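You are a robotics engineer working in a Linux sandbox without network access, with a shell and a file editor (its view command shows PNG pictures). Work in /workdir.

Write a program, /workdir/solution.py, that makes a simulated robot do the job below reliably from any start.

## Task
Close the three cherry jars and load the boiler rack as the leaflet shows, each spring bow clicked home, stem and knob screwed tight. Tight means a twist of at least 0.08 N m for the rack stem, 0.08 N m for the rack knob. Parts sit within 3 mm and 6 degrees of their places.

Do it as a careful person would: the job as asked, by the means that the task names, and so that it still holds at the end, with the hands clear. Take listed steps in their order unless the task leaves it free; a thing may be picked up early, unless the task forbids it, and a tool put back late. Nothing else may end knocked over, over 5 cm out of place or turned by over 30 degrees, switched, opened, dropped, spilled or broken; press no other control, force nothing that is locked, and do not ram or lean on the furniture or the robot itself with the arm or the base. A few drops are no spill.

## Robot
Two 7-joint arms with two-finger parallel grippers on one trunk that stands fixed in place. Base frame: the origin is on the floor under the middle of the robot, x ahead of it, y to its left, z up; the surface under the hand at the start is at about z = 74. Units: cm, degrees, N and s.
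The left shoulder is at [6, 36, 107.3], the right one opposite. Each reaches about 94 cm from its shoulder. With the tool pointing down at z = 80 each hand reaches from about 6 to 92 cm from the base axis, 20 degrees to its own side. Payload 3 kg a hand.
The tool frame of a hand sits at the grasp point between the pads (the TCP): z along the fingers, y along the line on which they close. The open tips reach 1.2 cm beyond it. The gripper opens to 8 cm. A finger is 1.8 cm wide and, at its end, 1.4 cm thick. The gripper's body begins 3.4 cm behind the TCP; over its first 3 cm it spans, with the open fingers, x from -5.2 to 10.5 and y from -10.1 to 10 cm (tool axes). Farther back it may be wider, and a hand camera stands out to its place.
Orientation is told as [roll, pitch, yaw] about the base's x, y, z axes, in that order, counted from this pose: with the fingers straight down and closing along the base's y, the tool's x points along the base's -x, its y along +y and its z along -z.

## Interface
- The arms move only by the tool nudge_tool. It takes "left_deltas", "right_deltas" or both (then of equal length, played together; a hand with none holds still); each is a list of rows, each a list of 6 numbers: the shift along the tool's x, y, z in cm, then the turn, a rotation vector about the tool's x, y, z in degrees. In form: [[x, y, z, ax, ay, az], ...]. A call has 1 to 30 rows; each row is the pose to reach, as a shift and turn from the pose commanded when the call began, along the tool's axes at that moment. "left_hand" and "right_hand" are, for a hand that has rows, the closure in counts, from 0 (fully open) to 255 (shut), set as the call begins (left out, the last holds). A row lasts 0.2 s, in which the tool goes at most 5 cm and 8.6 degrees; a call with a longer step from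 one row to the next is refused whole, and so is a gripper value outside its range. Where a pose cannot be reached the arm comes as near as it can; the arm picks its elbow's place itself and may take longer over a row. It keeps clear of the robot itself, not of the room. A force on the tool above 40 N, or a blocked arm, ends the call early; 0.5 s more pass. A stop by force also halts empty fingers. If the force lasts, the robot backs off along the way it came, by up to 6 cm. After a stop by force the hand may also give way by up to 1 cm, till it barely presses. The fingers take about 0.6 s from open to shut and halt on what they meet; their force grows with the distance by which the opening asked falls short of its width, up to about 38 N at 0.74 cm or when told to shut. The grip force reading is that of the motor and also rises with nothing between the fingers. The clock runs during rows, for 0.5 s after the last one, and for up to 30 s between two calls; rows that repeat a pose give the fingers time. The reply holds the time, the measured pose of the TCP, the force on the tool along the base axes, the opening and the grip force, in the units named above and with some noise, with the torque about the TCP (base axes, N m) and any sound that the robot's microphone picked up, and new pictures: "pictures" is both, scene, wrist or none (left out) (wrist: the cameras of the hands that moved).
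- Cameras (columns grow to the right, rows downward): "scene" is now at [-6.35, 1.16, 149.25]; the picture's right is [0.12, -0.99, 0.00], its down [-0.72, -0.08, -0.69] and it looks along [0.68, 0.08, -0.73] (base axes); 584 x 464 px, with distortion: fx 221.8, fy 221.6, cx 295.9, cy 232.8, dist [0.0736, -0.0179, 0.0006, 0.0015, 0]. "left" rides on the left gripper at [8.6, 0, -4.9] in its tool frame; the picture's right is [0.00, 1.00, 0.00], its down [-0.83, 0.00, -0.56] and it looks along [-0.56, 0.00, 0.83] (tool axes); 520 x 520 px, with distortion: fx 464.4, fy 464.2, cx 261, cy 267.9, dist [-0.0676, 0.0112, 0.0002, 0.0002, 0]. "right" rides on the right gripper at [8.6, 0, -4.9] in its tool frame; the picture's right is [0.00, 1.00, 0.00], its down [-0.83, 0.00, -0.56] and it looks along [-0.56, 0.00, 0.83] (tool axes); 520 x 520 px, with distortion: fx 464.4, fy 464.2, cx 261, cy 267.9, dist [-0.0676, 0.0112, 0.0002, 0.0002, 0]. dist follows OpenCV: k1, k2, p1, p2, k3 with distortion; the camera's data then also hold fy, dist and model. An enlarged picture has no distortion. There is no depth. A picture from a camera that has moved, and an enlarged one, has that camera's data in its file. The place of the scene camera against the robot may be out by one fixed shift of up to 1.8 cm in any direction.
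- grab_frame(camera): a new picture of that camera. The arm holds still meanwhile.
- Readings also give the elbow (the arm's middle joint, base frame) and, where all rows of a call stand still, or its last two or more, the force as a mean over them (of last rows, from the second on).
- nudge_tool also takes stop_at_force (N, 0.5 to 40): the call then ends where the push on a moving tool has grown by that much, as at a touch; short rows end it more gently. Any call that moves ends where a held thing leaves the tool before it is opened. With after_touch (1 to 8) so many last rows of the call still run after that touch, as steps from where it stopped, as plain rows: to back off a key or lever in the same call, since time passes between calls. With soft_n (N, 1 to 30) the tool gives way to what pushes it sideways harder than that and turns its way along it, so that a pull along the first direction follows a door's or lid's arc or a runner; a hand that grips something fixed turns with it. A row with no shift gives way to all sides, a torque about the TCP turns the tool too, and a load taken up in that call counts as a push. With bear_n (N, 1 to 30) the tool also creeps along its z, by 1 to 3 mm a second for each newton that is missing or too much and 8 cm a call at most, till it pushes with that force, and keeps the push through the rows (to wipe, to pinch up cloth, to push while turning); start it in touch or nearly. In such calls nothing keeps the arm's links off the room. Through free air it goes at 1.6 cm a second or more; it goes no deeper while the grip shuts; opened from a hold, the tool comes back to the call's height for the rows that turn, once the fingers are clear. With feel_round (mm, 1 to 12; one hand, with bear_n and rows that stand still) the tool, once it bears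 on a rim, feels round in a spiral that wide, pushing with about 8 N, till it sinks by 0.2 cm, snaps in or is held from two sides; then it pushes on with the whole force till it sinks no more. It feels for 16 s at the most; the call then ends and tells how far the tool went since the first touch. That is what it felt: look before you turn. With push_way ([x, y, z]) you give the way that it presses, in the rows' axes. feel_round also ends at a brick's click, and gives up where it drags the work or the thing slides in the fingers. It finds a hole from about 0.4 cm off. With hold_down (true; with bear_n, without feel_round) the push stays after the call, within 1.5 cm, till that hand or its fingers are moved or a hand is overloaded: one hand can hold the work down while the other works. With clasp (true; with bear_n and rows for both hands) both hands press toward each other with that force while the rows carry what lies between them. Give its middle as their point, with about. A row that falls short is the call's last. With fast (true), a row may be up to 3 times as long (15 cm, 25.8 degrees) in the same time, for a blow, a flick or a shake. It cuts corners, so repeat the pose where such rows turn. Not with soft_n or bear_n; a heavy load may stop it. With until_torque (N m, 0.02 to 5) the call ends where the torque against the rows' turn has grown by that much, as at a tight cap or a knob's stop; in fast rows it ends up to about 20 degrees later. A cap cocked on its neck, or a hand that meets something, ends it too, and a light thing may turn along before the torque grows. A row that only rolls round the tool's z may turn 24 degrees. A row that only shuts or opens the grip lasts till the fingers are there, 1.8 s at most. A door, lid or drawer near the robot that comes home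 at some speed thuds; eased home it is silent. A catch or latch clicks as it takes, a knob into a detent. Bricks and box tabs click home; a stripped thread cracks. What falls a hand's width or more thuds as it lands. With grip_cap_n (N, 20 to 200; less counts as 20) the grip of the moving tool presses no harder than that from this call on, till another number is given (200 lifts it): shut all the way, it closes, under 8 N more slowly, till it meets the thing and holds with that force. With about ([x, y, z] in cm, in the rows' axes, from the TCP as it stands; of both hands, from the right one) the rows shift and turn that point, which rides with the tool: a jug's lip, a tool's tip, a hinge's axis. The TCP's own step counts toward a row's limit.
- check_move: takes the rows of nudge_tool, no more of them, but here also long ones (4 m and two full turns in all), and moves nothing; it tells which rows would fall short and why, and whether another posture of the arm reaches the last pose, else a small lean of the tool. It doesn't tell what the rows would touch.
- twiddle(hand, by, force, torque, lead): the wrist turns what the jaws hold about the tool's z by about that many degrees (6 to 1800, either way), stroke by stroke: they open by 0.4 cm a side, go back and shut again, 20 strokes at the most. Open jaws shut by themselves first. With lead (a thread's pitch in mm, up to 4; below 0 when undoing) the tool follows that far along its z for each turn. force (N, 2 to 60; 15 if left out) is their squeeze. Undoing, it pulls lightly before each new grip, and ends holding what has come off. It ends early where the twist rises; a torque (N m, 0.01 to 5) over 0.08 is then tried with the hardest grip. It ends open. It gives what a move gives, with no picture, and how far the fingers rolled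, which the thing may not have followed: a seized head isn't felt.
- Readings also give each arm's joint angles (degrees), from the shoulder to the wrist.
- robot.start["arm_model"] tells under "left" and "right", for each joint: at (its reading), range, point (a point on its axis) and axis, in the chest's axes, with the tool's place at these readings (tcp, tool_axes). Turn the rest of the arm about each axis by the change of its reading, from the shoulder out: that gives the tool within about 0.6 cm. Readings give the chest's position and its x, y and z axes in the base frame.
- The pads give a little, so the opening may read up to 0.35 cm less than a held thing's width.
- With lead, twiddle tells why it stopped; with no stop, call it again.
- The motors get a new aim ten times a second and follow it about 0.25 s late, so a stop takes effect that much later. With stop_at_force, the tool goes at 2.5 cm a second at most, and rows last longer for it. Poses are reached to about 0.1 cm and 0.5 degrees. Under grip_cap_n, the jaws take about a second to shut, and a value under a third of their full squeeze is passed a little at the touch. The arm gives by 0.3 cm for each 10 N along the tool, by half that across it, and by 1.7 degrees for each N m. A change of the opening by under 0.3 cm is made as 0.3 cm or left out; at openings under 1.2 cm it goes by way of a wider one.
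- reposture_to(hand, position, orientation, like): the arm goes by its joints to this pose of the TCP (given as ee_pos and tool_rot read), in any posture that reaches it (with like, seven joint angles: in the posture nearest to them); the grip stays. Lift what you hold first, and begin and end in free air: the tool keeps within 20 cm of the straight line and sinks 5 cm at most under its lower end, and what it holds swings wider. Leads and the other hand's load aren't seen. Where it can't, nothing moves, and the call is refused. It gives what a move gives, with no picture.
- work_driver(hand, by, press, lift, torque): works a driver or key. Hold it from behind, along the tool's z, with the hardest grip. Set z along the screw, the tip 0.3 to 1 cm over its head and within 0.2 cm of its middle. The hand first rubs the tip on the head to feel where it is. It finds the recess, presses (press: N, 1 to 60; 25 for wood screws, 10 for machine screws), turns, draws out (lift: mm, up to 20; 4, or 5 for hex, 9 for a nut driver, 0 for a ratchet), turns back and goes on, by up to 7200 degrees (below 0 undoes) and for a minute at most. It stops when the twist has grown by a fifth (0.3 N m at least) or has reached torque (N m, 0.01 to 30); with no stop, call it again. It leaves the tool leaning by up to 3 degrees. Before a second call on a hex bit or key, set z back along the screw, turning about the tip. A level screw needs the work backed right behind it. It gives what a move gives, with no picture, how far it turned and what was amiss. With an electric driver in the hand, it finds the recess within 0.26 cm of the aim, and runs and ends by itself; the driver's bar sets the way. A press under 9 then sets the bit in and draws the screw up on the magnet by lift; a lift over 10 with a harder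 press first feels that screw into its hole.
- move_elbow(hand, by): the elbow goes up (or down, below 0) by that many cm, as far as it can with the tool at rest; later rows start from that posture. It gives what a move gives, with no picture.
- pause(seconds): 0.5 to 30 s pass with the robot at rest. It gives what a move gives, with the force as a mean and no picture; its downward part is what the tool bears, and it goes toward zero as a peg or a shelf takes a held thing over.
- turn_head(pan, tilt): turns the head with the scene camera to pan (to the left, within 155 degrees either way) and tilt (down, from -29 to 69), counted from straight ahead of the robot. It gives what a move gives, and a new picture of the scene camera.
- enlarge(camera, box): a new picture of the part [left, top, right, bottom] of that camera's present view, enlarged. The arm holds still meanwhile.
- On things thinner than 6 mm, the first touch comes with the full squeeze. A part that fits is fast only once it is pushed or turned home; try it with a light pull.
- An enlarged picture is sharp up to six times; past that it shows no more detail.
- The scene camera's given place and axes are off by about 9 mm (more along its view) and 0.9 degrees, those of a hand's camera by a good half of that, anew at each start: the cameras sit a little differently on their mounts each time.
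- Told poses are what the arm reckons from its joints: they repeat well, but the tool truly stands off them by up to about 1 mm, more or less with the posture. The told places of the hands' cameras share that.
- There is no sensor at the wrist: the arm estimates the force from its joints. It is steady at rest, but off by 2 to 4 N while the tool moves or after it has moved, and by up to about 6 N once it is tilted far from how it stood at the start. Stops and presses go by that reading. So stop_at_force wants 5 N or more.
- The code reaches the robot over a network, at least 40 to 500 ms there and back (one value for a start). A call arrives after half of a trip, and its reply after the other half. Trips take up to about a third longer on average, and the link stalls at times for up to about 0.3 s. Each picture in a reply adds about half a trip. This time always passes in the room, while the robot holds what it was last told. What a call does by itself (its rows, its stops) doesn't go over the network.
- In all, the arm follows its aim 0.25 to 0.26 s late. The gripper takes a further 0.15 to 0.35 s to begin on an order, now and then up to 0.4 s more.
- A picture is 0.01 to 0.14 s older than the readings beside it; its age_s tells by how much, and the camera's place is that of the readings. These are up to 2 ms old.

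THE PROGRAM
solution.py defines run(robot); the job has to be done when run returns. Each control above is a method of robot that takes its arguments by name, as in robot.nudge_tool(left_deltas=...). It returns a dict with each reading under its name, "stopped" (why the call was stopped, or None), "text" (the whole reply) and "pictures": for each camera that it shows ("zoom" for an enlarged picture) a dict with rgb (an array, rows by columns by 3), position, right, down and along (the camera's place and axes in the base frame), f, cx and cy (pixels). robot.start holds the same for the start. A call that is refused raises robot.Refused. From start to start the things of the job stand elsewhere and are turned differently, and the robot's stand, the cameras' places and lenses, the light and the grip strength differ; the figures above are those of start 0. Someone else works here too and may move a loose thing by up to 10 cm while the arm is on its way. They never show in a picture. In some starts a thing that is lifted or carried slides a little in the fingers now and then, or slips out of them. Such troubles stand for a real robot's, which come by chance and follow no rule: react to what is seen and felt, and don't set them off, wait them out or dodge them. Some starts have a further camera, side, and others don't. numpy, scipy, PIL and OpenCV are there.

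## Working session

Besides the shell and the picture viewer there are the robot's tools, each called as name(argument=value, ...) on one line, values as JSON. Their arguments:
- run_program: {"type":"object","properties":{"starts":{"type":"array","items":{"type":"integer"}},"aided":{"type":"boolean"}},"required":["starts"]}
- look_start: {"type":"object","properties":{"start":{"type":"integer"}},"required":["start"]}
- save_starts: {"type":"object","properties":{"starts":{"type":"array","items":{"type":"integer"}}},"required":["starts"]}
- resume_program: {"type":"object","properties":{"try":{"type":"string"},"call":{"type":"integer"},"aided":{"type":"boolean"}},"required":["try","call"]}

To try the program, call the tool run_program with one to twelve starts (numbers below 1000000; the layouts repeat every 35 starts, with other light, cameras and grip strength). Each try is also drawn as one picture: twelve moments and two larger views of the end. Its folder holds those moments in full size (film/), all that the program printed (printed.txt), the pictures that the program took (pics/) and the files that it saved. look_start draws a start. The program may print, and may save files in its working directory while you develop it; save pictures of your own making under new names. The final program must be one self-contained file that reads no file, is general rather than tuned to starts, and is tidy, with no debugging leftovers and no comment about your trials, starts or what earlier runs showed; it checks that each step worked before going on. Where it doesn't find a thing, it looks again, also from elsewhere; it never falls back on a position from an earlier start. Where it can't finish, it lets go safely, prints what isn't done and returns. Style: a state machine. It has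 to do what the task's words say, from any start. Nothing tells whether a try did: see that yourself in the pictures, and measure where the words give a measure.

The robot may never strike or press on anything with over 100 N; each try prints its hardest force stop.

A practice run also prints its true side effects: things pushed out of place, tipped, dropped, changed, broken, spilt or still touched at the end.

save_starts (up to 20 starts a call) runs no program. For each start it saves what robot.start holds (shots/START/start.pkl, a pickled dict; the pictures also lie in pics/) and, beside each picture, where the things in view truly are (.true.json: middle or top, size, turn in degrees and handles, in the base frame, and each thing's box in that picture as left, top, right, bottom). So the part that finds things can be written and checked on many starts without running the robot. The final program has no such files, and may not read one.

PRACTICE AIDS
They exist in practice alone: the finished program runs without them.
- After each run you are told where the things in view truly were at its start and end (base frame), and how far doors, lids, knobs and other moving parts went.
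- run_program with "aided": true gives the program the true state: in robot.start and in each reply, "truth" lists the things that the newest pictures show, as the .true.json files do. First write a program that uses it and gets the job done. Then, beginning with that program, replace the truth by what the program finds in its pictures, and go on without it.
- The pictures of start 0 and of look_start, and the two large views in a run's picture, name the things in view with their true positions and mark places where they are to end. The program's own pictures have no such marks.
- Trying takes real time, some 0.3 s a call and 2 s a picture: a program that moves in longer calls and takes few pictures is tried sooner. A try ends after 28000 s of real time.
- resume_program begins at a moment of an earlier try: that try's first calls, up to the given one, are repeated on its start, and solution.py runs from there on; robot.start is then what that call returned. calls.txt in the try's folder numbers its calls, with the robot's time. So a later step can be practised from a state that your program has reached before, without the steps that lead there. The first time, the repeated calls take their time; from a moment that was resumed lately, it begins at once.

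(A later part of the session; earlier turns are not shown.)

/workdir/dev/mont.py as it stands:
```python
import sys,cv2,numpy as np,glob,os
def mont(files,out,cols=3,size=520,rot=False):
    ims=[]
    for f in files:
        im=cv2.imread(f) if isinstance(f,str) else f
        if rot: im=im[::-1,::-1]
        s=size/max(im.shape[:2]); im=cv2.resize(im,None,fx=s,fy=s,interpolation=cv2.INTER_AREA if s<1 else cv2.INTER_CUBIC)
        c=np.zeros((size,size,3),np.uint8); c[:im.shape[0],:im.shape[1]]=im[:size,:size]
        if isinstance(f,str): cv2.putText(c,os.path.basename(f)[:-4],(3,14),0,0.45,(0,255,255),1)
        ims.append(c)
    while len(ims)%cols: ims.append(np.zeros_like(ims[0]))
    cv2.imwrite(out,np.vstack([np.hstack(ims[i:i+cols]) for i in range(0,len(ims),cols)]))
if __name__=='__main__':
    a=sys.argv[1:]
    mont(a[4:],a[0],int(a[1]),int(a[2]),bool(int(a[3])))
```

run_program(starts=[0], aided=true)

```text
start 0: the program ran to its end; ended at 50 s after 55 calls; force stops 0; side effects: none; picture: runs/005_start0/film.png
truly, at the start (base frame, cm): boiler rack middle [57.9, 3.7, 76.3], turned 179.0 degrees; cherry jar middle [42.1, 38.7, 78.1], turned -177.0 degrees; rubber ring middle [47.9, -14.9, 76.5], turned 175.0 degrees; glass lid middle [56.8, -15.7, 77.0], turned -95.0 degrees; cherry jar middle [41.5, 15.7, 78.1], turned -62.0 degrees; rubber ring middle [47.2, -23.4, 76.5], turned 175.0 degrees; glass lid middle [56.1, -24.1, 77.0], turned -95.0 degrees; cherry jar middle [53.3, 35.5, 78.1], turned -82.0 degrees; rubber ring middle [46.5, -31.9, 76.5], turned 175.0 degrees; glass lid middle [55.4, -32.6, 77.0], turned -95.0 degrees; boiler thermometer middle [72.4, 37.5, 84.2], turned -119.0 degrees; spring bow middle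 [71.2, -37.6, 74.6], turned 117.0 degrees; spring bow middle [74.9, -2.1, 74.6], turned -107.0 degrees; spring bow middle [77.6, -26.1, 74.6], turned 42.0 degrees; rack stem middle [65.6, 25.3, 83.1], turned -119.0 degrees; rack knob middle [69.0, 31.4, 78.1], turned -119.0 degrees
truly, at the end (base frame, cm): boiler rack middle [57.9, 3.7, 76.3], turned 179.0 degrees; cherry jar middle [42.1, 38.7, 78.1], turned -177.0 degrees; rubber ring middle [47.9, -14.9, 76.5], turned 175.0 degrees; glass lid middle [56.8, -15.7, 77.0], turned -95.0 degrees; cherry jar middle [41.5, 15.7, 78.1], turned -62.0 degrees; rubber ring middle [47.2, -23.4, 76.5], turned 175.0 degrees; glass lid middle [56.1, -24.1, 77.0], turned -95.0 degrees; cherry jar middle [53.3, 35.5, 78.1], turned -82.0 degrees; rubber ring middle [46.5, -31.9, 76.5], turned 175.0 degrees; glass lid middle [55.4, -32.6, 77.0], turned -95.0 degrees; boiler thermometer middle [72.4, 37.5, 84.2], turned -119.0 degrees; spring bow middle [71.2, -37.6, 74.6], turned 117.0 degrees; spring bow middle [74.9, -2.1, 74.6], turned -107.0 degrees; spring bow middle [77.6, -26.1, 74.6], turned 42.0 degrees; rack stem middle [65.6, 25.3, 83.1], turned -119.0 degrees; rack knob middle [69.0, 31.4, 78.1], turned -119.0 degrees
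es; no clear posture reaches the last pose from here)', 'left hand would fall short': 'row 1 (row 1: the arm is stretched; short by 13.6 cm and 0.0 degrees; no clear posture reaches the last pose from here)', 'truth': [{'name': 'boiler rack', 'centre': [57.9, 3.7, 76.3], 'size': [18.4, 18.4, 4.7], 'yaw': 179.0, 'tilt': 0, 'foot_top_z': [74.0, 78.7]}, {'name': 'cherry jar', 'centre': [42.1, 38.7, 78.1], 'size': [5.8, 5.8, 8.2], 'yaw': -177.0, 'tilt': 0, 'foot_top_z': [74.0, 82.2]}, {'name': 'rubber ring', 'centre': [47.9, -14.9, 76.5], 'size': [6.8, 5.8, 0.2], 'yaw': 175.0, 'tilt': 0, 'foot_top_z': [76.4, 76.6]}, {'name': 'glass lid', 'centre': [56.8, -15.7, 77.0], 'size': [5.8, 5.8, 1.2], 'yaw': -95.0, 'tilt': 0, 'foot_top_z': [76.4, 77.6]}, {'name': 'cherry jar', 'centre': [41.5, 15.7, 78.1], 'size': [5.8, 5.8, 8.2], 'yaw': -62.0, 'tilt': 0, 'foot_top_z': [74.0, 82.2]}, {'name': 'rubber ring', 'centre': [47.2, -23.4, 76.5], 'size': [6.8, 5.8, 0.2], 'yaw': 175.0, 'tilt': 0, 'foot_top_z': [76.4, 76.6]}, {'name': 'cherry jar', 'centre': [53.3, 35.5, 78.1], 'size': [5.8, 5.8, 8.2], 'yaw': -82.0, 'tilt': 0, 'foot_top_z': [74.0, 82.2]}, {'name': 'rubber ring', 'centre': [46.5, -31.9, 76.5], 'size': [6.8, 5.8, 0.2], 'yaw': 175.0, 'tilt': 0, 'foot_top_z': [76.4, 76.6]}, {'name': 'glass lid', 'centre': [55.4, -32.6, 77.0], 'size': [5.8, 5.8, 1.2], 'yaw': -95.0, 'tilt': 0, 'foot_top_z': [76.4, 77.6]}, {'name': 'boiler thermometer', 'centre': [72.4, 37.5, 84.2], 'size': [1.5, 1.5, 16.4], 'yaw': -119.0, 'tilt': 0, 'foot_top_z': [76.0, 92.4]}, {'name': 'spring bow', 'centre': [71.2, -37.6, 74.6], 'size': [6.9, 1.2, 4.2], 'yaw': 117.0, 'tilt': 90, 'foot_top_z': [74.0, 75.2]}, {'name': 'spring bow', 'centre': [74.9, -2.1, 74.6], 'size': [6.9, 1.2, 4.2], 'yaw': -107.0, 'tilt': 90, 'foot_top_z':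 [74.0, 75.2]}, {'name': 'spring bow', 'centre': [77.6, -26.1, 74.6], 'size': [6.9, 1.2, 4.2], 'yaw': 42.0, 'tilt': 90, 'foot_top_z': [74.0, 75.2]}, {'name': 'rack stem', 'centre': [65.6, 25.3, 83.1], 'size': [1.9, 1.9, 14.2], 'yaw': -119.0, 'tilt': 0, 'foot_top_z': [76.0, 90.2]}, {'name': 'rack knob', 'centre': [69.0, 31.4, 78.1], 'size': [4.0, 4.0, 4.2], 'yaw': -119.0, 'tilt': 0, 'foot_top_z': [76.0, 80.2]}, {'name': 'stem holder', 'centre': [69.0, 31.4, 76.2], 'size': [20.0, 6.0, 4.5], 'yaw': -119.0, 'tilt': 0, 'foot_top_z': [74.0, 78.5]}], 'pictures': {}}
20 42.9 7.36 0.0
60 43.9 6.07 0.0
100 45.1 4.88 0.1
140 46.3 3.55 0.0
180 47.3 2.37 0.0
220 48.5 1.07 0.0
240 50.0 0.55 0.0
```

```bash
cd /workdir; cut -c1-900 runs/005_start0/printed.txt | head -100; python3 dev/mont.py /tmp/m1.png 3 520 1 runs/005_start0/pics/*zoom.png
```

```text
[{'name': 'boiler rack', 'centre': [57.9, 3.7, 76.3], 'size': [18.4, 18.4, 4.7], 'yaw': 179.0, 'tilt': 0, 'foot_top_z': [74.0, 78.7]}, {'name': 'cherry jar', 'centre': [42.1, 38.7, 78.1], 'size': [5.8, 5.8, 8.2], 'yaw': -177.0, 'tilt': 0, 'foot_top_z': [74.0, 82.2]}]
['Refused', '__class__', '__delattr__', '__dict__', '__dir__', '__doc__', '__eq__', '__firstlineno__', '__format__', '__ge__', '__getattr__', '__getattribute__', '__getstate__', '__gt__', '__hash__', '__init__', '__init_subclass__', '__le__', '__lt__', '__module__', '__ne__', '__new__', '__reduce__', '__reduce_ex__', '__repr__', '__setattr__', '__sizeof__', '__static_attributes__', '__str__', '__subclasshook__', '__weakref__', '_answer', '_n', 'start']
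right [ 50 -45 110] [49.99, -45.0, 110.03] [0.2, -0.2, 0.0] None
left [ 55   5 110] [54.96, 5.02, 109.93] [0.1, -0.1, 0.1] None
t: 3.2
left_ee_pos: [54.96, 5.02, 109.93]
left_tool_rot: [0.1, -0.1, 0.1]
left_ft_force: [-1.0, 1.2, 0.0]
left_wrist_torque: [-0.17, 0.0, 0.08]
left_width: 7.99
left_finger_force: 0.1
left_joint angles: [21.3, 4.3, 11.5, 108.9, -1.1, 66.7, 33.2]
left_elbow: [15.09, 30.71, 138.21]
right_ee_pos: [49.97, -44.98, 109.99]
right_tool_rot: [0.0, 0.0, 0.0]
right_ft_force: [0.1, 0.5, 0.6]
right_wrist_torque: [-0.12, -0.1, -0.04]
right_width: 7.99
right_finger_force: 0.1
right_joint angles: [-3.7, -18.5, -7.3, 134.0, -2.6, 64.4, -9.5]
right_elbow: [3.68, -36.9, 139.91]
left joints allow a turn about the tool's z of: [240.0, -80.0]
chest position: [0.02, 0.03, 107.3]
chest axes: [[1.0, 0.0, -0.0002], [0.0, 1.0, -0.0001], [0.0002, 0.0001, 1.0]]
head pan, tilt: [6.6, 46.6]
dict_keys(['stopped', 'text', 't', 'left_ee_pos', 'left_tool_rot', 'left_ft_force', 'left_wrist_torque', 'left_width', 'left_finger_force', 'left_joint angles', 'left_elbow', 'right_ee_pos', 'right_tool_rot', 'right_ft_force', 'right_wrist_torque', 'right_width', 'right_finger_force', 'right_joint angles', 'right_elbow', "left joints allow a turn about the tool's z of", 'chest position', 'chest axes', 'head pan, tilt', 'truth', 'pictures'])
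right [ 55.   -28.13 122.21] [54.99, -28.14, 122.27] [-0.3, -55.8, 90.4] None
left [ 55   5 110] [55.02, 4.99, 110.03] [-0.1, 0.1, -90.0] None
left [ 55   5 110] [55.02, 4.97, 110.03] [-0.1, 0.1, -89.8] None
left [ 55   5 110] [55.06, 5.01, 109.99] [-0.1, 0.0, -45.1] None
left [ 55   5 110] [54.98, 5.03, 109.99] [-0.1, -0.1, 0.2] None
18.4 [54.97, 5.01, 109.98] [-0.1, -0.1, -0.1] [0.8, -1.1, -0.1]
19.1 [54.86, 4.98, 109.97] [-0.1, -0.1, -0.1] [1.1, -0.3, 0.1]
19.9 [54.87, 4.98, 109.98] [-0.1, -0.1, -0.1] [0.9, -0.4, 0.3]
20.7 [54.87, 4.98, 109.98] [-0.1, -0.1, -0.1] [1.3, -0.4, 0.0]
21.5 [54.76, 4.99, 109.98] [-0.1, -0.1, -0.1] [1.1, -0.5, -0.3]
22.2 [54.76, 4.99, 109.99] [-0.1, -0.1, -0.1] [1.0, -0.4, -0.4]
23.0 [54.76, 4.99, 109.99] [-0.1, -0.1, -0.1] [1.1, -0.3, -0.4]
23.8 [54.76, 4.99, 109.99] [-0.1, -0.1, -0.1] [1.1, -0.5, -0.4]
24.6 [54.86, 5.01, 109.98] [-0.1, -0.1, -0.1] [1.9, -0.3, -0.6]
25.3 [54.86, 5.0, 109.96] [-0.1, -0.1, -0.1] [2.3, 0.0, -0.4]
26.1 [54.87, 5.01, 109.98] [-0.2, 0.4, -0.1] [1.6, 0.0, 0.4]
26.9 [54.87, 5.01, 109.96] [-0.2, 0.4, -0.1] [1.5, -0.1, 0.4]
28.0 [54.87, 5.0, 109.97] [-0.2, 0.4, -0.1] [1.7, -0.1, 0.6]
29.1 [54.87, 5.0, 109.97] [-0.2, 0.4, -0.1] [1.4, 0.1, 0.4]
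30.2 [54.87, 5.01, 109.97] [-0.2, 0.4, -0.1] [1.6, 0.1, 0.2]
t: 30.2
left_ee_pos: [54.87, 5.01, 109.97]
left_tool_rot: [-0.2, 0.4, -0.1]
left_ft_force: [1.6, 0.1, 0.2]
left_mean force: [1.64, 0.03, 0.43]
left_wrist_torque: [-0.04, 0.3, 0.13]
left_width: 7.96
left_finger_force: 0.1
left_joint angles: [20.7, 4.4, 12.0, 108.8, -0.6, 67.2, 32.7]
left_elbow: [15.2, 30.7, 138.2]
right_ee_pos: [55.0, -28.14, 122.24]
right_tool_rot: [0.0, -55.9, 90.1]
right_ft_force: [1.2, 2.8, 3.2]
right_mean force: [1.29, 2.65, 3.17]
right_wrist_torque: [-0.65, 0.07, 0.19]
right_width: 7.99
right_finger_force: 0.0
right_joint angles: [27.0, -13.0, -33.7, 118.5, 48.7, 83.4, -106.6]
right_elbow: [7.7, -40.31, 139.59]
chest position: [-0.0, 0.01, 107.3]
chest axes: [[1.0, 0.0, 0.0], [0.0, 1.0, 0.0], [0.0, 0.0, 1.0]]
head pan, tilt: [6.6, 46.6]
left [ 60  10 100] [60.01, 9.98, 100.06] [0.0, 0.3, 20.3] None
left [ 60  10 100] [60.05, 10.03, 99.95] [-0.1, -0.3, 19.7] None
left [ 60  10 100] [59.96, 10.03, 100.08] [0.0, 0.2, 20.2] None
left [ 60  10 100] [60.06, 10.07, 99.92] [0.0, 0.1, 20.1] None
left [ 45  20 105] [44.94, 20.02, 104.96] [0.0, -0.4, 19.8] None
left [ 45  20 105] [45.06, 19.92, 105.08] [0.2, 0.1, 19.7] None
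left [ 45  20 105] [45.01, 20.03, 104.97] [0.2, 0.1, 20.2] None
left [ 45  20 105] [45.01, 20.02, 104.99] [-0.5, -0.3, 20.2] None
left [70 20 95] [69.93, 19.96, 94.92] [0.5, 0.6, 20.1] None
left [70 20 95] [69.94, 20.01, 94.97] [-0.3, -0.5, 19.5] None
left [70 20 95] [70.07, 20.02, 94.95] [-0.2, 0.0, 20.1] None
left [70 20 95] [69.97, 19.99, 95.07] [0.3, -0.1, 20.1] None
{'stopped': None, 'text': 'left hand would fall short: row 1 (row 1: the arm is stretched; short by 13.6 cm and 0.0 degrees; no clear posture reaches the last pose from here)', 'left hand would fall short': 'row 1 (row 1: the arm is stretched; short by 13.6 cm and 0.0 degrees; no clear posture reaches the last pose from here)', 'truth': [{'name': 'boiler rack', 'centre': [57.9, 3.7, 76.3], 'size': [18.4, 18.4, 4.7], 'yaw': 179.0, 'tilt': 0, 'foot_top_z': [74.0, 78.7]}, {'name': 'cherry jar', 'centre': [42.1, 38.7, 78.1], 'size': [5.8, 5.8, 8.2], 'yaw': -177.0, 'tilt': 0, 'foot_top_z': [74.0, 82.2]}, {'name': 'rubber ring', 'centre': [47.9, -14.9, 76.5], 'size': [6.8, 5.8, 0.2], 'yaw': 175.0, 'tilt': 0, 'foot_top_z': [76.4, 76.6]}, {'name': 'glass lid', 'centre': [56.8, -15.7, 77.0], 'size': [5.8, 5.8, 1.2], 'yaw': -95.0, 'tilt': 0, 'foot_top_z': [76.4, 77.6]}, {'name': 'cherry jar', 'cen
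20 42.9 7.36 0.0
60 43.9 6.07 0.0
100 45.1 4.88 0.1
140 46.3 3.55 0.0
180 47.3 2.37 0.0
220 48.5 1.07 0.0
240 50.0 0.55 0.0
```

View /tmp/m1.png

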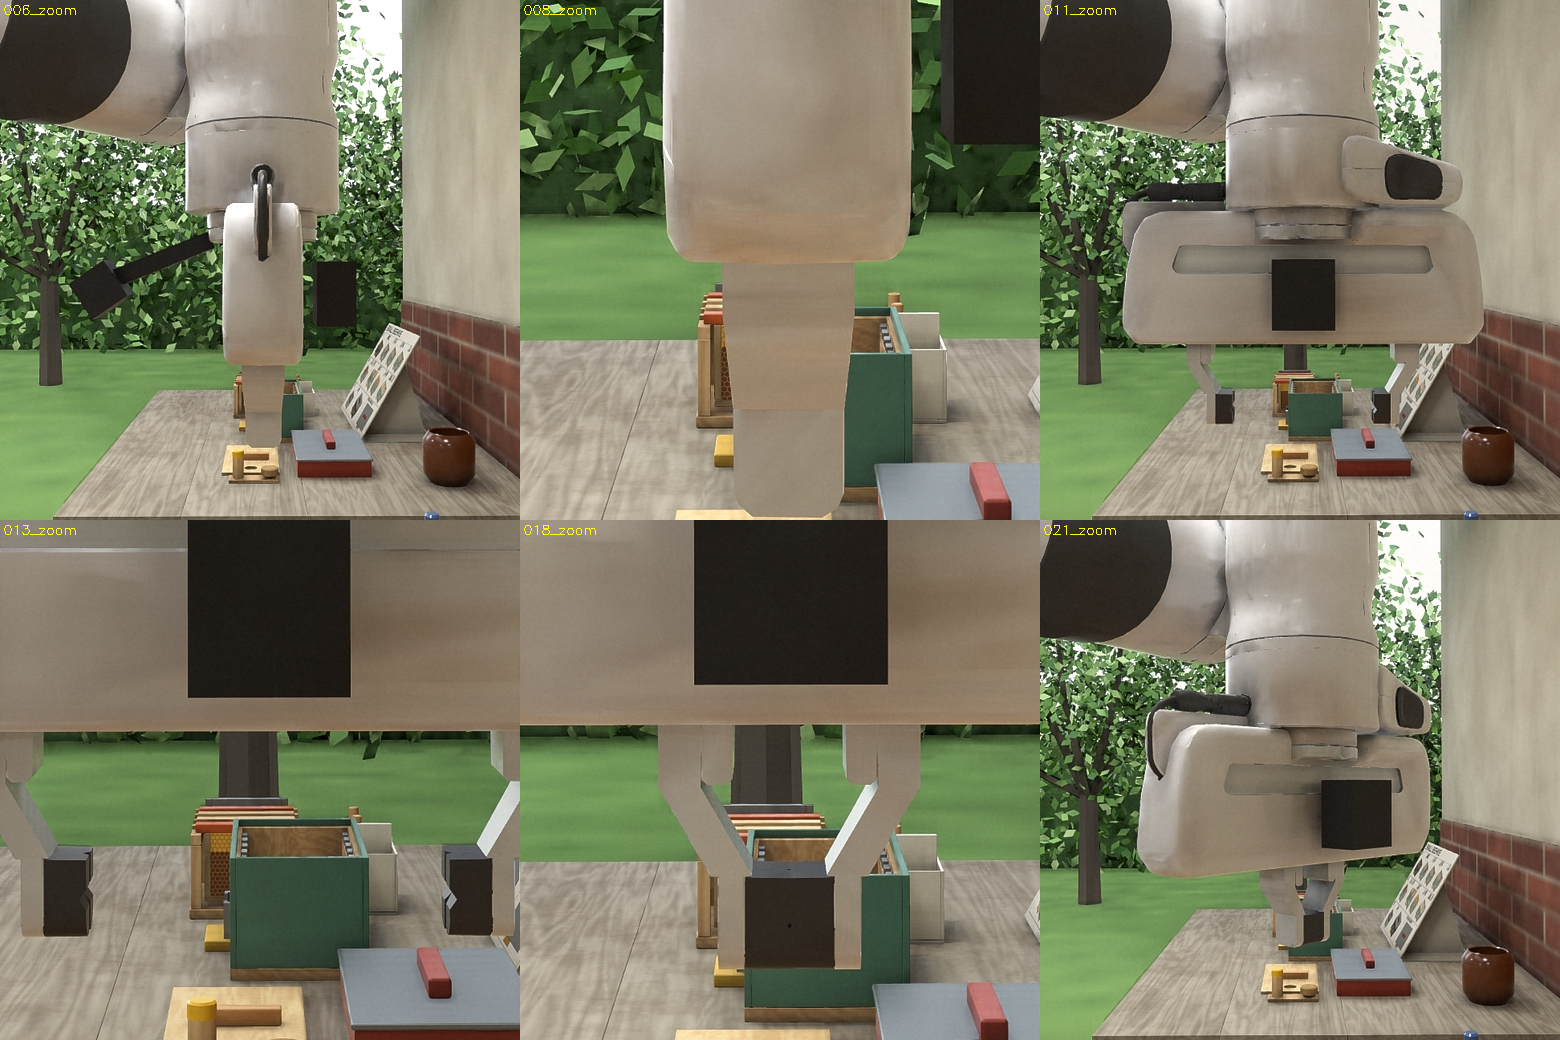

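```bash
cd /workdir; python3 - <<'E'
import cv2,sys,numpy as np
sys.path.insert(0,'dev')
from mont import mont
ims=[cv2.imread(f'shots/{s}/pics/000_scene.png')[110:360,130:470] for s in range(20)]
ims=[cv2.putText(i.copy(),str(k),(3,14),0,0.5,(0,255,255),1) for k,i in enumerate(ims)]
h=min(i.shape[0] for i in ims);w=min(i.shape[1] for i in ims)
cv2.imwrite('/tmp/m1.png',np.vstack([np.hstack([i[:h,:w] for i in ims[k:k+4]]) for k in range(0,20,4)]))
import json
for s in range(0,20,2):
    for c in ('scene','left','side'):
        try: j=json.load(open(f'shots/{s}/pics/000_{c}.json')); print(s,c,cv2.imread(f'shots/{s}/pics/000_{c}.png').shape,j['position'],j['along'],j['f'],j['cx'],j['cy'],j.get('dist'),j.get('model'))
        except FileNotFoundError: pass
E
```

```text
0 scene (464, 584, 3) [-6.35, 1.16, 149.25] [0.683, 0.079, -0.7262] 221.8 295.9 232.8 [0.0736, -0.0179, 0.0006, 0.0015, 0] radial
0 left (520, 520, 3) [57.73, 18.92, 108.73] [0.5627, 0.0002, -0.8266] 464.4 261.0 267.9 [-0.0676, 0.0112, 0.0002, 0.0002, 0] radial
2 scene (464, 584, 3) [-6.57, -0.65, 148.88] [0.6582, -0.0441, -0.7516] 215.3 295.9 232.8 [0.0736, -0.0179, 0.0006, 0.0015, 0] radial
2 left (520, 520, 3) [48.45, 14.93, 103.3] [0.5622, -0.0001, -0.8271] 464.4 261.0 267.9 [-0.0676, 0.0112, 0.0002, 0.0002, 0] radial
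2 side (488, 648, 3) [119.02, 231.68, 226.69] [-0.161, -0.8503, -0.5011] 670.4 324.0 244.0 None None
4 scene (464, 584, 3) [-6.54, -0.99, 148.97] [0.6633, -0.0664, -0.7454] 275.7 295.9 232.8 [0.0736, -0.0179, 0.0006, 0.0015, 0] radial
4 left (520, 520, 3) [45.97, -0.43, 111.0] [0.5627, 0.0023, -0.8267] 464.4 261.0 267.9 [-0.0676, 0.0112, 0.0002, 0.0002, 0] radial
4 side (488, 648, 3) [47.87, 138.21, 201.29] [0.1164, -0.7753, -0.6207] 670.4 324.0 244.0 None None
6 scene (464, 584, 3) [-6.48, 0.58, 149.0] [0.668, 0.0388, -0.7431] 275.8 295.9 232.8 [0.0736, -0.0179, 0.0006, 0.0015, 0] radial
6 left (520, 520, 3) [40.71, 26.61, 104.61] [0.5624, -0.0012, -0.8268] 464.4 261.0 267.9 [-0.0676, 0.0112, 0.0002, 0.0002, 0] radial
8 scene (464, 584, 3) [-6.24, -0.23, 149.32] [0.6919, -0.0156, -0.7218] 259.4 295.9 232.8 [0.0736, -0.0179, 0.0006, 0.0015, 0] radial
8 left (520, 520, 3) [32.17, 4.78, 109.7] [0.5635, 0.0003, -0.8261] 464.4 261.0 267.9 [-0.0676, 0.0112, 0.0002, 0.0002, 0] radial
8 side (488, 648, 3) [7.09, 32.06, 226.81] [0.4127, -0.2103, -0.8863] 670.4 324.0 244.0 None None
10 scene (464, 584, 3) [-6.58, 2.19, 149.17] [0.6653, 0.1482, -0.7317] 281.3 295.9 232.8 [0.0736, -0.0179, 0.0006, 0.0015, 0] radial
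10 left (520, 520, 3) [56.39, 20.95, 113.0] [0.5616, -0.0005, -0.8274] 464.4 261.0 267.9 [-0.0676, 0.0112, 0.0002, 0.0002, 0] radial
10 side (488, 648, 3) [25.83, 123.06, 218.5] [0.2473, -0.5735, -0.781] 670.4 324.0 244.0 None None
12 scene (464, 584, 3) [-7.15, -1.16, 148.21] [0.6021, -0.0754, -0.7949] 220.0 295.9 232.8 [0.0736, -0.0179, 0.0006, 0.0015, 0] radial
12 left (520, 520, 3) [32.89, 58.3, 109.86] [0.5625, 0.0003, -0.8268] 464.4 261.0 267.9 [-0.0676, 0.0112, 0.0002, 0.0002, 0] radial
14 scene (464, 584, 3) [-6.66, 0.57, 148.76] [0.6504, 0.0377, -0.7587] 268.9 295.9 232.8 [0.0736, -0.0179, 0.0006, 0.0015, 0] radial
14 left (520, 520, 3) [57.25, 23.7, 103.68] [0.5633, -0.0012, -0.8262] 464.4 261.0 267.9 [-0.0676, 0.0112, 0.0002, 0.0002, 0] radial
16 scene (464, 584, 3) [-6.41, 0.8, 149.1] [0.6747, 0.0542, -0.7361] 265.6 295.9 232.8 [0.0736, -0.0179, 0.0006, 0.0015, 0] radial
16 left (520, 520, 3) [52.89, 22.26, 112.26] [0.5624, -0.0013, -0.8268] 464.4 261.0 267.9 [-0.0676, 0.0112, 0.0002, 0.0002, 0] radial
18 scene (464, 584, 3) [-6.62, -0.83, 148.83] [0.6544, -0.0555, -0.7541] 237.4 295.9 232.8 [0.0736, -0.0179, 0.0006, 0.0015, 0] radial
18 left (520, 520, 3) [32.32, 3.75, 112.61] [0.5638, 0.0001, -0.8259] 464.4 261.0 267.9 [-0.0676, 0.0112, 0.0002, 0.0002, 0] radial
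```

View /tmp/m1.png

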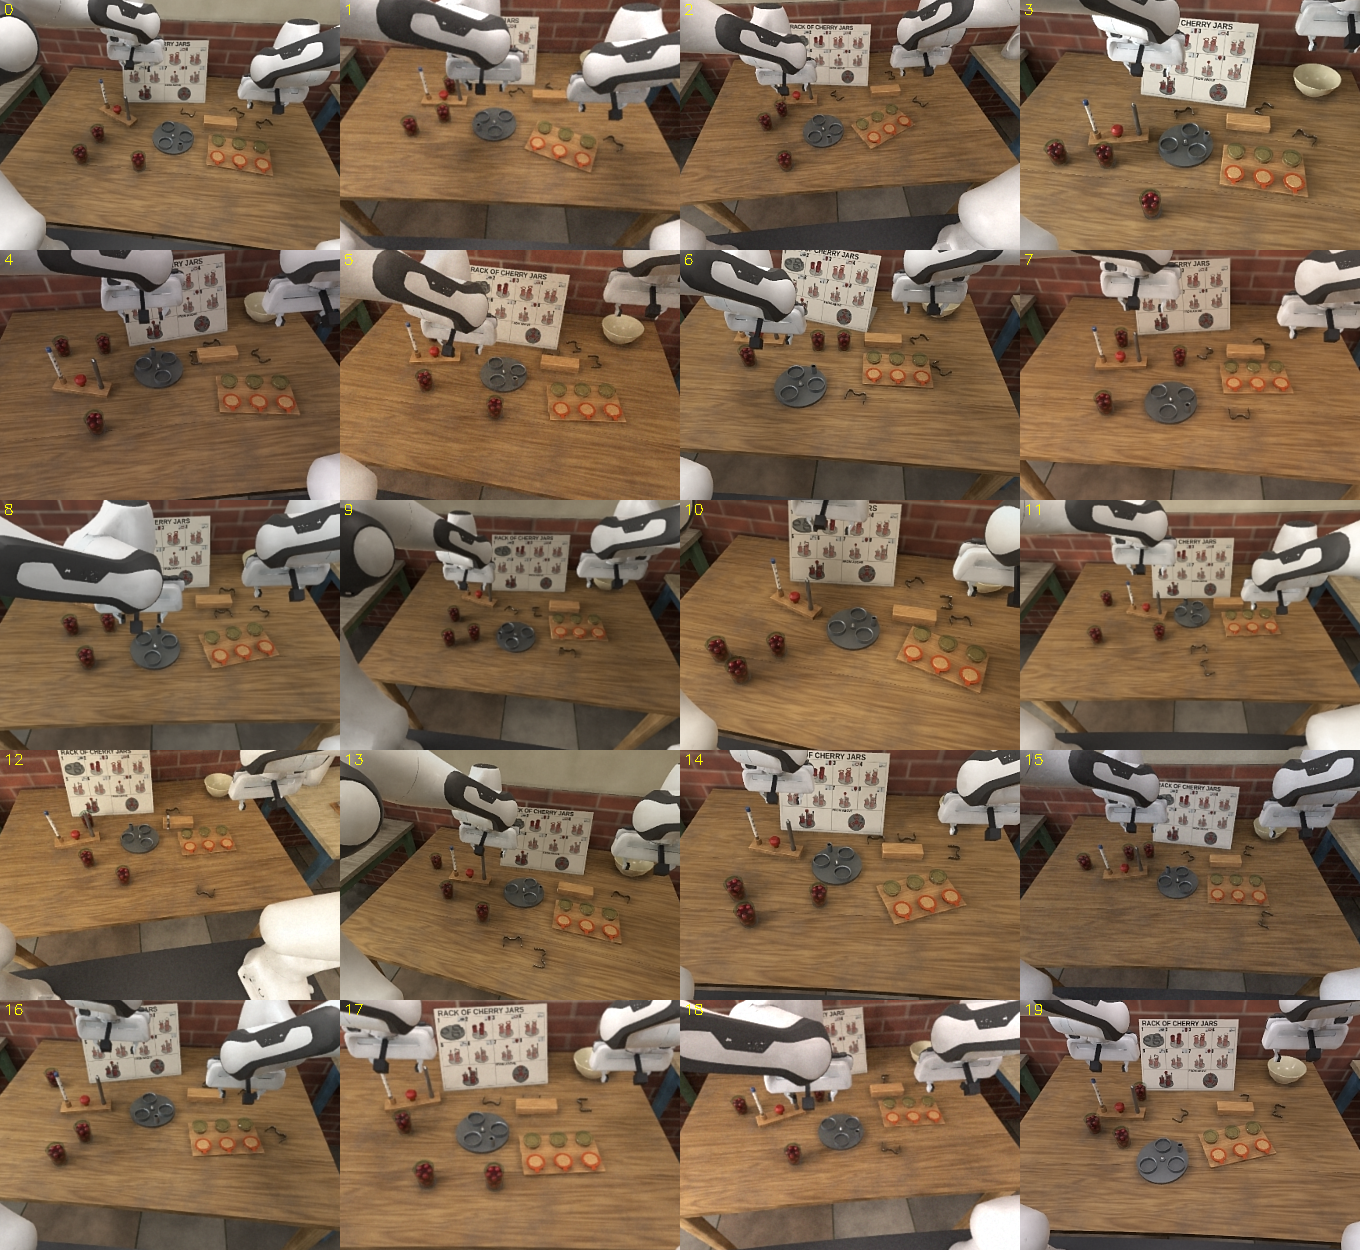

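```bash
cd /workdir; cat > dev/lib0.py <<'E'
import numpy as np, cv2, pickle
from scipy.spatial.transform import Rotation as Rot
np.set_printoptions(precision=2,suppress=True,linewidth=170)
R0=np.diag([-1.,1,-1])
def rot(rpy): return Rot.from_euler('xyz',rpy,degrees=True).as_matrix()@R0
def rv(v): return Rot.from_rotvec(v,degrees=True).as_matrix()
def logr(R): return Rot.from_matrix(R).as_rotvec(degrees=True)
CAMP=np.array([8.6,0,-4.9]); CAMA=np.array([-0.5627,0,0.8266])
def project(pic,P):
    d=np.asarray(P,float)-pic['position']
    x=d@pic['right']/(d@pic['along']); y=d@pic['down']/(d@pic['along'])
    if 'dist' in pic:
        k1,k2,p1,p2,k3=pic['dist']; r2=x*x+y*y; g=1+k1*r2+k2*r2*r2
        x,y=x*g+2*p1*x*y+p2*(r2+2*x*x),y*g+p1*(r2+2*y*y)+2*p2*x*y
    return np.array([pic['cx']+pic['f']*x,pic['cy']+pic.get('fy',pic['f'])*y])
def cnt(w): return int(np.clip(round(255*(1-w/8)),0,255))
class A:
    def __init__(s,robot):
        s.r=robot; s.last=robot.start; s.cmd={h:s.pose(h) for h in ('left','right')}; s.sc=None
    def pose(s,h): return np.array(s.last[h+'_ee_pos']),rot(s.last[h+'_tool_rot'])
    def sync(s,h): s.cmd[h]=s.pose(h)
    def rep(s,h,tag=''):
        L=s.last
        extra={k:v for k,v in L.items() if k not in ('stopped','text','t','truth','pictures','chest position','chest axes','head pan, tilt') and not any(k.endswith(e) for e in ('ee_pos','tool_rot','ft_force','wrist_torque','_width','finger_force','joint angles','_elbow',"z of"))}
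        print(f"[{s.r._n}] {tag} {h} t={L['t']} p={L[h+'_ee_pos']} r={L[h+'_tool_rot']} F={L[h+'_ft_force']} T={L[h+'_wrist_torque']} w={L[h+'_width']} g={L[h+'_finger_force']} stop={L['stopped']} {extra or ''}")
    def go(s,h,p,rpy=None,step=4.5,astep=8,hold=1,w=None,tag='',quiet=False,**k):
        R1=s.cmd[h][1] if rpy is None else rot(rpy) if len(np.shape(rpy))==1 else rpy
        if w is not None: k[h+'_hand']=cnt(w)
        p=np.array(p,float)
        for it in range(9):
            p0,Rr=s.cmd[h]
            d=Rr.T@(p-p0); wv=logr(Rr.T@R1)
            n=int(max(np.ceil(np.linalg.norm(d)/step),np.ceil(np.linalg.norm(wv)/astep),1))
            m=min(n,30-hold)
            rows=[list(np.r_[d,wv]*(i+1)/n) for i in range(m)]
            rows+=[rows[-1]]*hold
            s.last=s.r.nudge_tool(**{h+'_deltas':rows},**k)
            s.cmd[h]=(p0+Rr@np.array(rows[-1][:3]),Rr@rv(rows[-1][3:]))
            if s.last['stopped'] or 'bear_n' in k: s.sync(h); break
            if n==m: break
        if not quiet: s.rep(h,tag)
    def by(s,h,d,**k): s.go(h,s.cmd[h][0]+d,**k)
    def grip(s,h,w,**k):
        s.last=s.r.nudge_tool(**{h+'_deltas':[[0]*6]*3,h+'_hand':cnt(w)},**k); s.rep(h,f'grip {w}')
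    def zoom(s,cam,P,size):
        if cam=='scene':
            if s.sc is None: s.sc=s.r.grab_frame(camera=cam)['pictures'][cam]
            pic=s.sc
        else:
            p,R=s.pose(cam); pic=dict(position=p+R@CAMP,right=R[:,1],along=R@CAMA,down=R@np.array([-0.8266,0,-0.5627]),f=464.4,cx=261,cy=267.9,dist=[-0.0676,0.0112,0,0,0])
        c=project(pic,P); d=(np.array(P)-pic['position'])@pic['along']; h=size/2*pic['f']/d
        H,W=(464,584) if cam=='scene' else (520,520)
        b=[max(0,c[0]-h),max(0,c[1]-h),min(W,c[0]+h),min(H,c[1]+h)]
        r=s.r.enlarge(camera=cam,box=[int(round(v)) for v in b]); s.tr=r.get('truth'); print(f'[{s.r._n}] zoom',cam); return r
    def view(s,h,P,dist,rpy,size):
        R=rot(rpy); p=np.array(P)-R@CAMA*dist-R@CAMP
        s.go(h,p,rpy,quiet=True); return s.zoom(h,P,size)
    def truth(s,name,cam='scene'):
        r=s.r.grab_frame(camera=cam)
        for t in r['truth']:
            if name in t['name']: print('   ',t)
E
cat dev/lib0.py > solution.py; cat >> solution.py <<'E'
def run(robot):
    a=A(robot); rng=np.random.default_rng(0)
    def err(h):
        p,R=a.pose(h); return np.r_[p-a.cmd[h][0],logr(R@a.cmd[h][1].T)]
    h='left'
    for i in range(8):
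        a.go(h,[55,20,105]+rng.uniform(-8,8,3),[0,0,rng.uniform(-40,40)],hold=i%2*2,quiet=True); e=err(h)
        a.last=robot.pause(seconds=0.6); print('big',i%2*2,e,err(h))
    for d in (0.02,0.05,0.1,0.15,0.3,1):
        for i in range(3):
            v=rng.normal(size=3); v*=d/np.linalg.norm(v)
            a.by(h,v,quiet=True,hold=0); print(d,v,err(h))
    for i in range(4):
        a.by(h,[0,0,-1.5],step=0.3,quiet=True,hold=0); print('slow',err(h))
    for i in range(4):
        a.by(h,[0,0,-1.],step=0.3,quiet=True,hold=0,stop_at_force=8); print('sf',err(h))
E
```

```text
(no output)
```

run_program(starts=[0])

```text
start 0: the program ran to its end; ended at 51 s after 42 calls; force stops 0; side effects: none; picture: runs/006_start0/film.png
truly, at the start (base frame, cm): boiler rack middle [57.9, 3.7, 76.3], turned 179.0 degrees; cherry jar middle [42.1, 38.7, 78.1], turned -177.0 degrees; rubber ring middle [47.9, -14.9, 76.5], turned 175.0 degrees; glass lid middle [56.8, -15.7, 77.0], turned -95.0 degrees; cherry jar middle [41.5, 15.7, 78.1], turned -62.0 degrees; rubber ring middle [47.2, -23.4, 76.5], turned 175.0 degrees; glass lid middle [56.1, -24.1, 77.0], turned -95.0 degrees; cherry jar middle [53.3, 35.5, 78.1], turned -82.0 degrees; rubber ring middle [46.5, -31.9, 76.5], turned 175.0 degrees; glass lid middle [55.4, -32.6, 77.0], turned -95.0 degrees; boiler thermometer middle [72.4, 37.5, 84.2], turned -119.0 degrees; spring bow middle [71.2, -37.6, 74.6], turned 117.0 degrees; spring bow middle [74.9, -2.1, 74.6], turned -107.0 degrees; spring bow middle [77.6, -26.1, 74.6], turned 42.0 degrees; rack stem middle [65.6, 25.3, 83.1], turned -119.0 degrees; rack knob middle [69.0, 31.4, 78.1], turned -119.0 degrees
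truly, at the end (base frame, cm): boiler rack middle [57.9, 3.7, 76.3], turned 179.0 degrees; cherry jar middle [42.1, 38.7, 78.1], turned -177.0 degrees; rubber ring middle [47.9, -14.9, 76.5], turned 175.0 degrees; glass lid middle [56.8, -15.7, 77.0], turned -95.0 degrees; cherry jar middle [41.5, 15.7, 78.1], turned -62.0 degrees; rubber ring middle [47.2, -23.4, 76.5], turned 175.0 degrees; glass lid middle [56.1, -24.1, 77.0], turned -95.0 degrees; cherry jar middle [53.3, 35.5, 78.1], turned -82.0 degrees; rubber ring middle [46.5, -31.9, 76.5], turned 175.0 degrees; glass lid middle [55.4, -32.6, 77.0], turned -95.0 degrees; boiler thermometer middle [72.4, 37.5, 84.2], turned -119.0 degrees; spring bow middle [71.2, -37.6, 74.6], turned 117.0 degrees; spring bow middle [74.9, -2.1, 74.6], turned -107.0 degrees; spring bow middle [77.6, -26.1, 74.6], turned 42.0 degrees; rack stem middle [65.6, 25.3, 83.1], turned -119.0 degrees; rack knob middle [69.0, 31.4, 78.1], turned -119.0 degrees
big 0 [ 0.02  0.02  0.02  0.03 -0.28 -0.22] [ 0.02  0.03  0.02  0.02 -0.14 -0.02]
big 2 [-0.05  0.05  0.05 -0.22 -0.28  0.14] [-0.05  0.04  0.03 -0.22 -0.28  0.14]
big 0 [ 0.01  0.05 -0.03 -0.06 -0.08 -0.22] [ 0.02  0.05 -0.01 -0.06 -0.08 -0.02]
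big 2 [-0.05 -0.07 -0.    0.05 -0.13  0.05] [-0.05 -0.04  0.01  0.05 -0.13  0.05]
big 0 [ 0.01  0.03 -0.03 -0.09  0.11  0.09] [0.05 0.04 0.01 0.02 0.2  0.09]
big 2 [-0.03  0.01 -0.01 -0.2  -0.04  0.02] [-0.01  0.02 -0.02 -0.2  -0.04  0.02]
big 0 [ 0.01  0.03  0.01 -0.12  0.16  0.13] [-0.02 -0.01 -0.01 -0.08 -0.06 -0.07]
big 2 [ 0.02  0.02  0.02 -0.21 -0.07 -0.01] [ 0.02  0.01  0.03 -0.21 -0.07 -0.01]
0.02 [-0.01  0.02  0.01] [ 0.03 -0.01  0.02 -0.21 -0.07 -0.01]
0.02 [ 0.01 -0.02 -0.  ] [ 0.02  0.01  0.03 -0.21 -0.07 -0.01]
0.02 [ 0.01  0.01 -0.01] [ 0.01 -0.    0.04 -0.21 -0.07 -0.01]
0.05 [0.03 0.03 0.02] [-0.03 -0.03  0.02 -0.21 -0.07 -0.01]
0.05 [ 0.01 -0.01  0.05] [-0.03 -0.02 -0.03 -0.21 -0.07 -0.01]
0.05 [0.03 0.03 0.02] [ 0.03  0.09 -0.05 -0.21 -0.07 -0.01]
0.1 [ 0.03 -0.1  -0.  ] [ 0.    0.03  0.02 -0.21 -0.07 -0.01]
0.1 [ 0.04 -0.09  0.03] [-0.01 -0.01 -0.02 -0.21 -0.07 -0.01]
0.1 [ 0.03  0.05 -0.08] [ 0.03  0.05  0.07 -0.21 -0.07 -0.01]
0.15 [-0.07 -0.05 -0.12] [-0.04 -0.    0.01 -0.21 -0.07 -0.01]
0.15 [ 0.14 -0.04  0.03] [ 0.02  0.07 -0.01 -0.21 -0.07 -0.01]
0.15 [-0.02  0.11  0.1 ] [ 0.02  0.07  0.01 -0.21 -0.07 -0.01]
0.3 [ 0.08 -0.29  0.01] [-0.   -0.01  0.01 -0.21 -0.07 -0.01]
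0.3 [ 0.15  0.22 -0.14] [ 0.    0.01  0.02 -0.2   0.03 -0.01]
0.3 [ 0.23 -0.17 -0.08] [-0.01 -0.02  0.01 -0.2   0.03 -0.01]
1 [0.42 0.02 0.91] [-0.01  0.05  0.02 -0.2   0.03 -0.01]
1 [ 0.25 -0.83 -0.5 ] [ 0.01 -0.02 -0.01 -0.21 -0.07 -0.01]
1 [-0.61 -0.71  0.35] [-0.04  0.08  0.05 -0.21 -0.07 -0.01]
slow [-0.02  0.08 -0.02 -0.21 -0.07 -0.01]
slow [ 0.03  0.09  0.02 -0.21 -0.07 -0.01]
slow [ 0.04  0.   -0.   -0.21 -0.07 -0.01]
slow [ 0.02  0.01  0.05 -0.21 -0.07 -0.01]
sf [ 0.06  0.02  0.07 -0.21 -0.07 -0.01]
sf [ 0.06  0.01  0.07 -0.21 -0.07 -0.01]
sf [ 0.03  0.    0.02 -0.2   0.03 -0.01]
sf [ 0.05  0.03  0.05 -0.21 -0.07 -0.01]
```

```bash
cd /workdir
cat dev/lib0.py > solution.py; cat >> solution.py <<'E'
def run(robot):
    a=A(robot); out={}
    for h,s in (('left',1),('right',-1)):
        a.by(h,[0,0,max(0,110-a.cmd[h][0][2])],quiet=True)
        a.go(h,[28,72*s,114],[0,0,55*s])
    r=robot.grab_frame(camera='scene'); sc=r['pictures']['scene']; T=r['truth']; out['truth']=T; out['scene']=sc
    P=np.array([project(sc,[x,y,z]) for x,y,z in [(26,-50,74),(26,62,74),(100,-52,74),(92,68,92)]])
    lo=np.clip(P.min(0),0,[584,464]); hi=np.clip(P.max(0),0,[584,464]); print(lo,hi)
    out['tiles']=[]
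    w=(hi[0]-lo[0])/2+6; hh=w*464/584
    for x0 in (lo[0],hi[0]-w):
        for y0 in (lo[1],hi[1]-hh):
            out['tiles'].append(robot.enlarge(camera='scene',box=[int(x0),int(max(y0,0)),int(x0+w),int(min(y0+hh,464))])['pictures']['zoom'])
    rack=[t for t in T if t['name']=='boiler rack'][0]['centre']
    ring=np.mean([t['centre'] for t in T if t['name']=='rubber ring'],0)
    for h,s,P in (('left',1,rack),('right',-1,ring)):
        out[h]=[]
        az=np.degrees(np.arctan2(P[1]-36*s,P[0]-6))
        a.go(h,[50,30*s,112],[0,0,az],quiet=True)
        for yaw,pitch,d in ((-75,0,34),(0,-15,36),(0,20,30),(0,0,34),(75,0,34),(130,0,36)):
            z=a.view(h,P,d,[0,pitch,az+yaw],27)['pictures']['zoom']; a.rep(h,str(a.cmd[h][0])); print(a.last[h+'_joint angles'])
            out[h].append(z)
        a.go(h,[50,30*s,112],[0,0,az+40],quiet=True)
        a.go(h,[28,72*s,114],[0,0,55*s])
    pickle.dump(out,open('survey.pkl','wb'))
E
```

```text
(no output)
```

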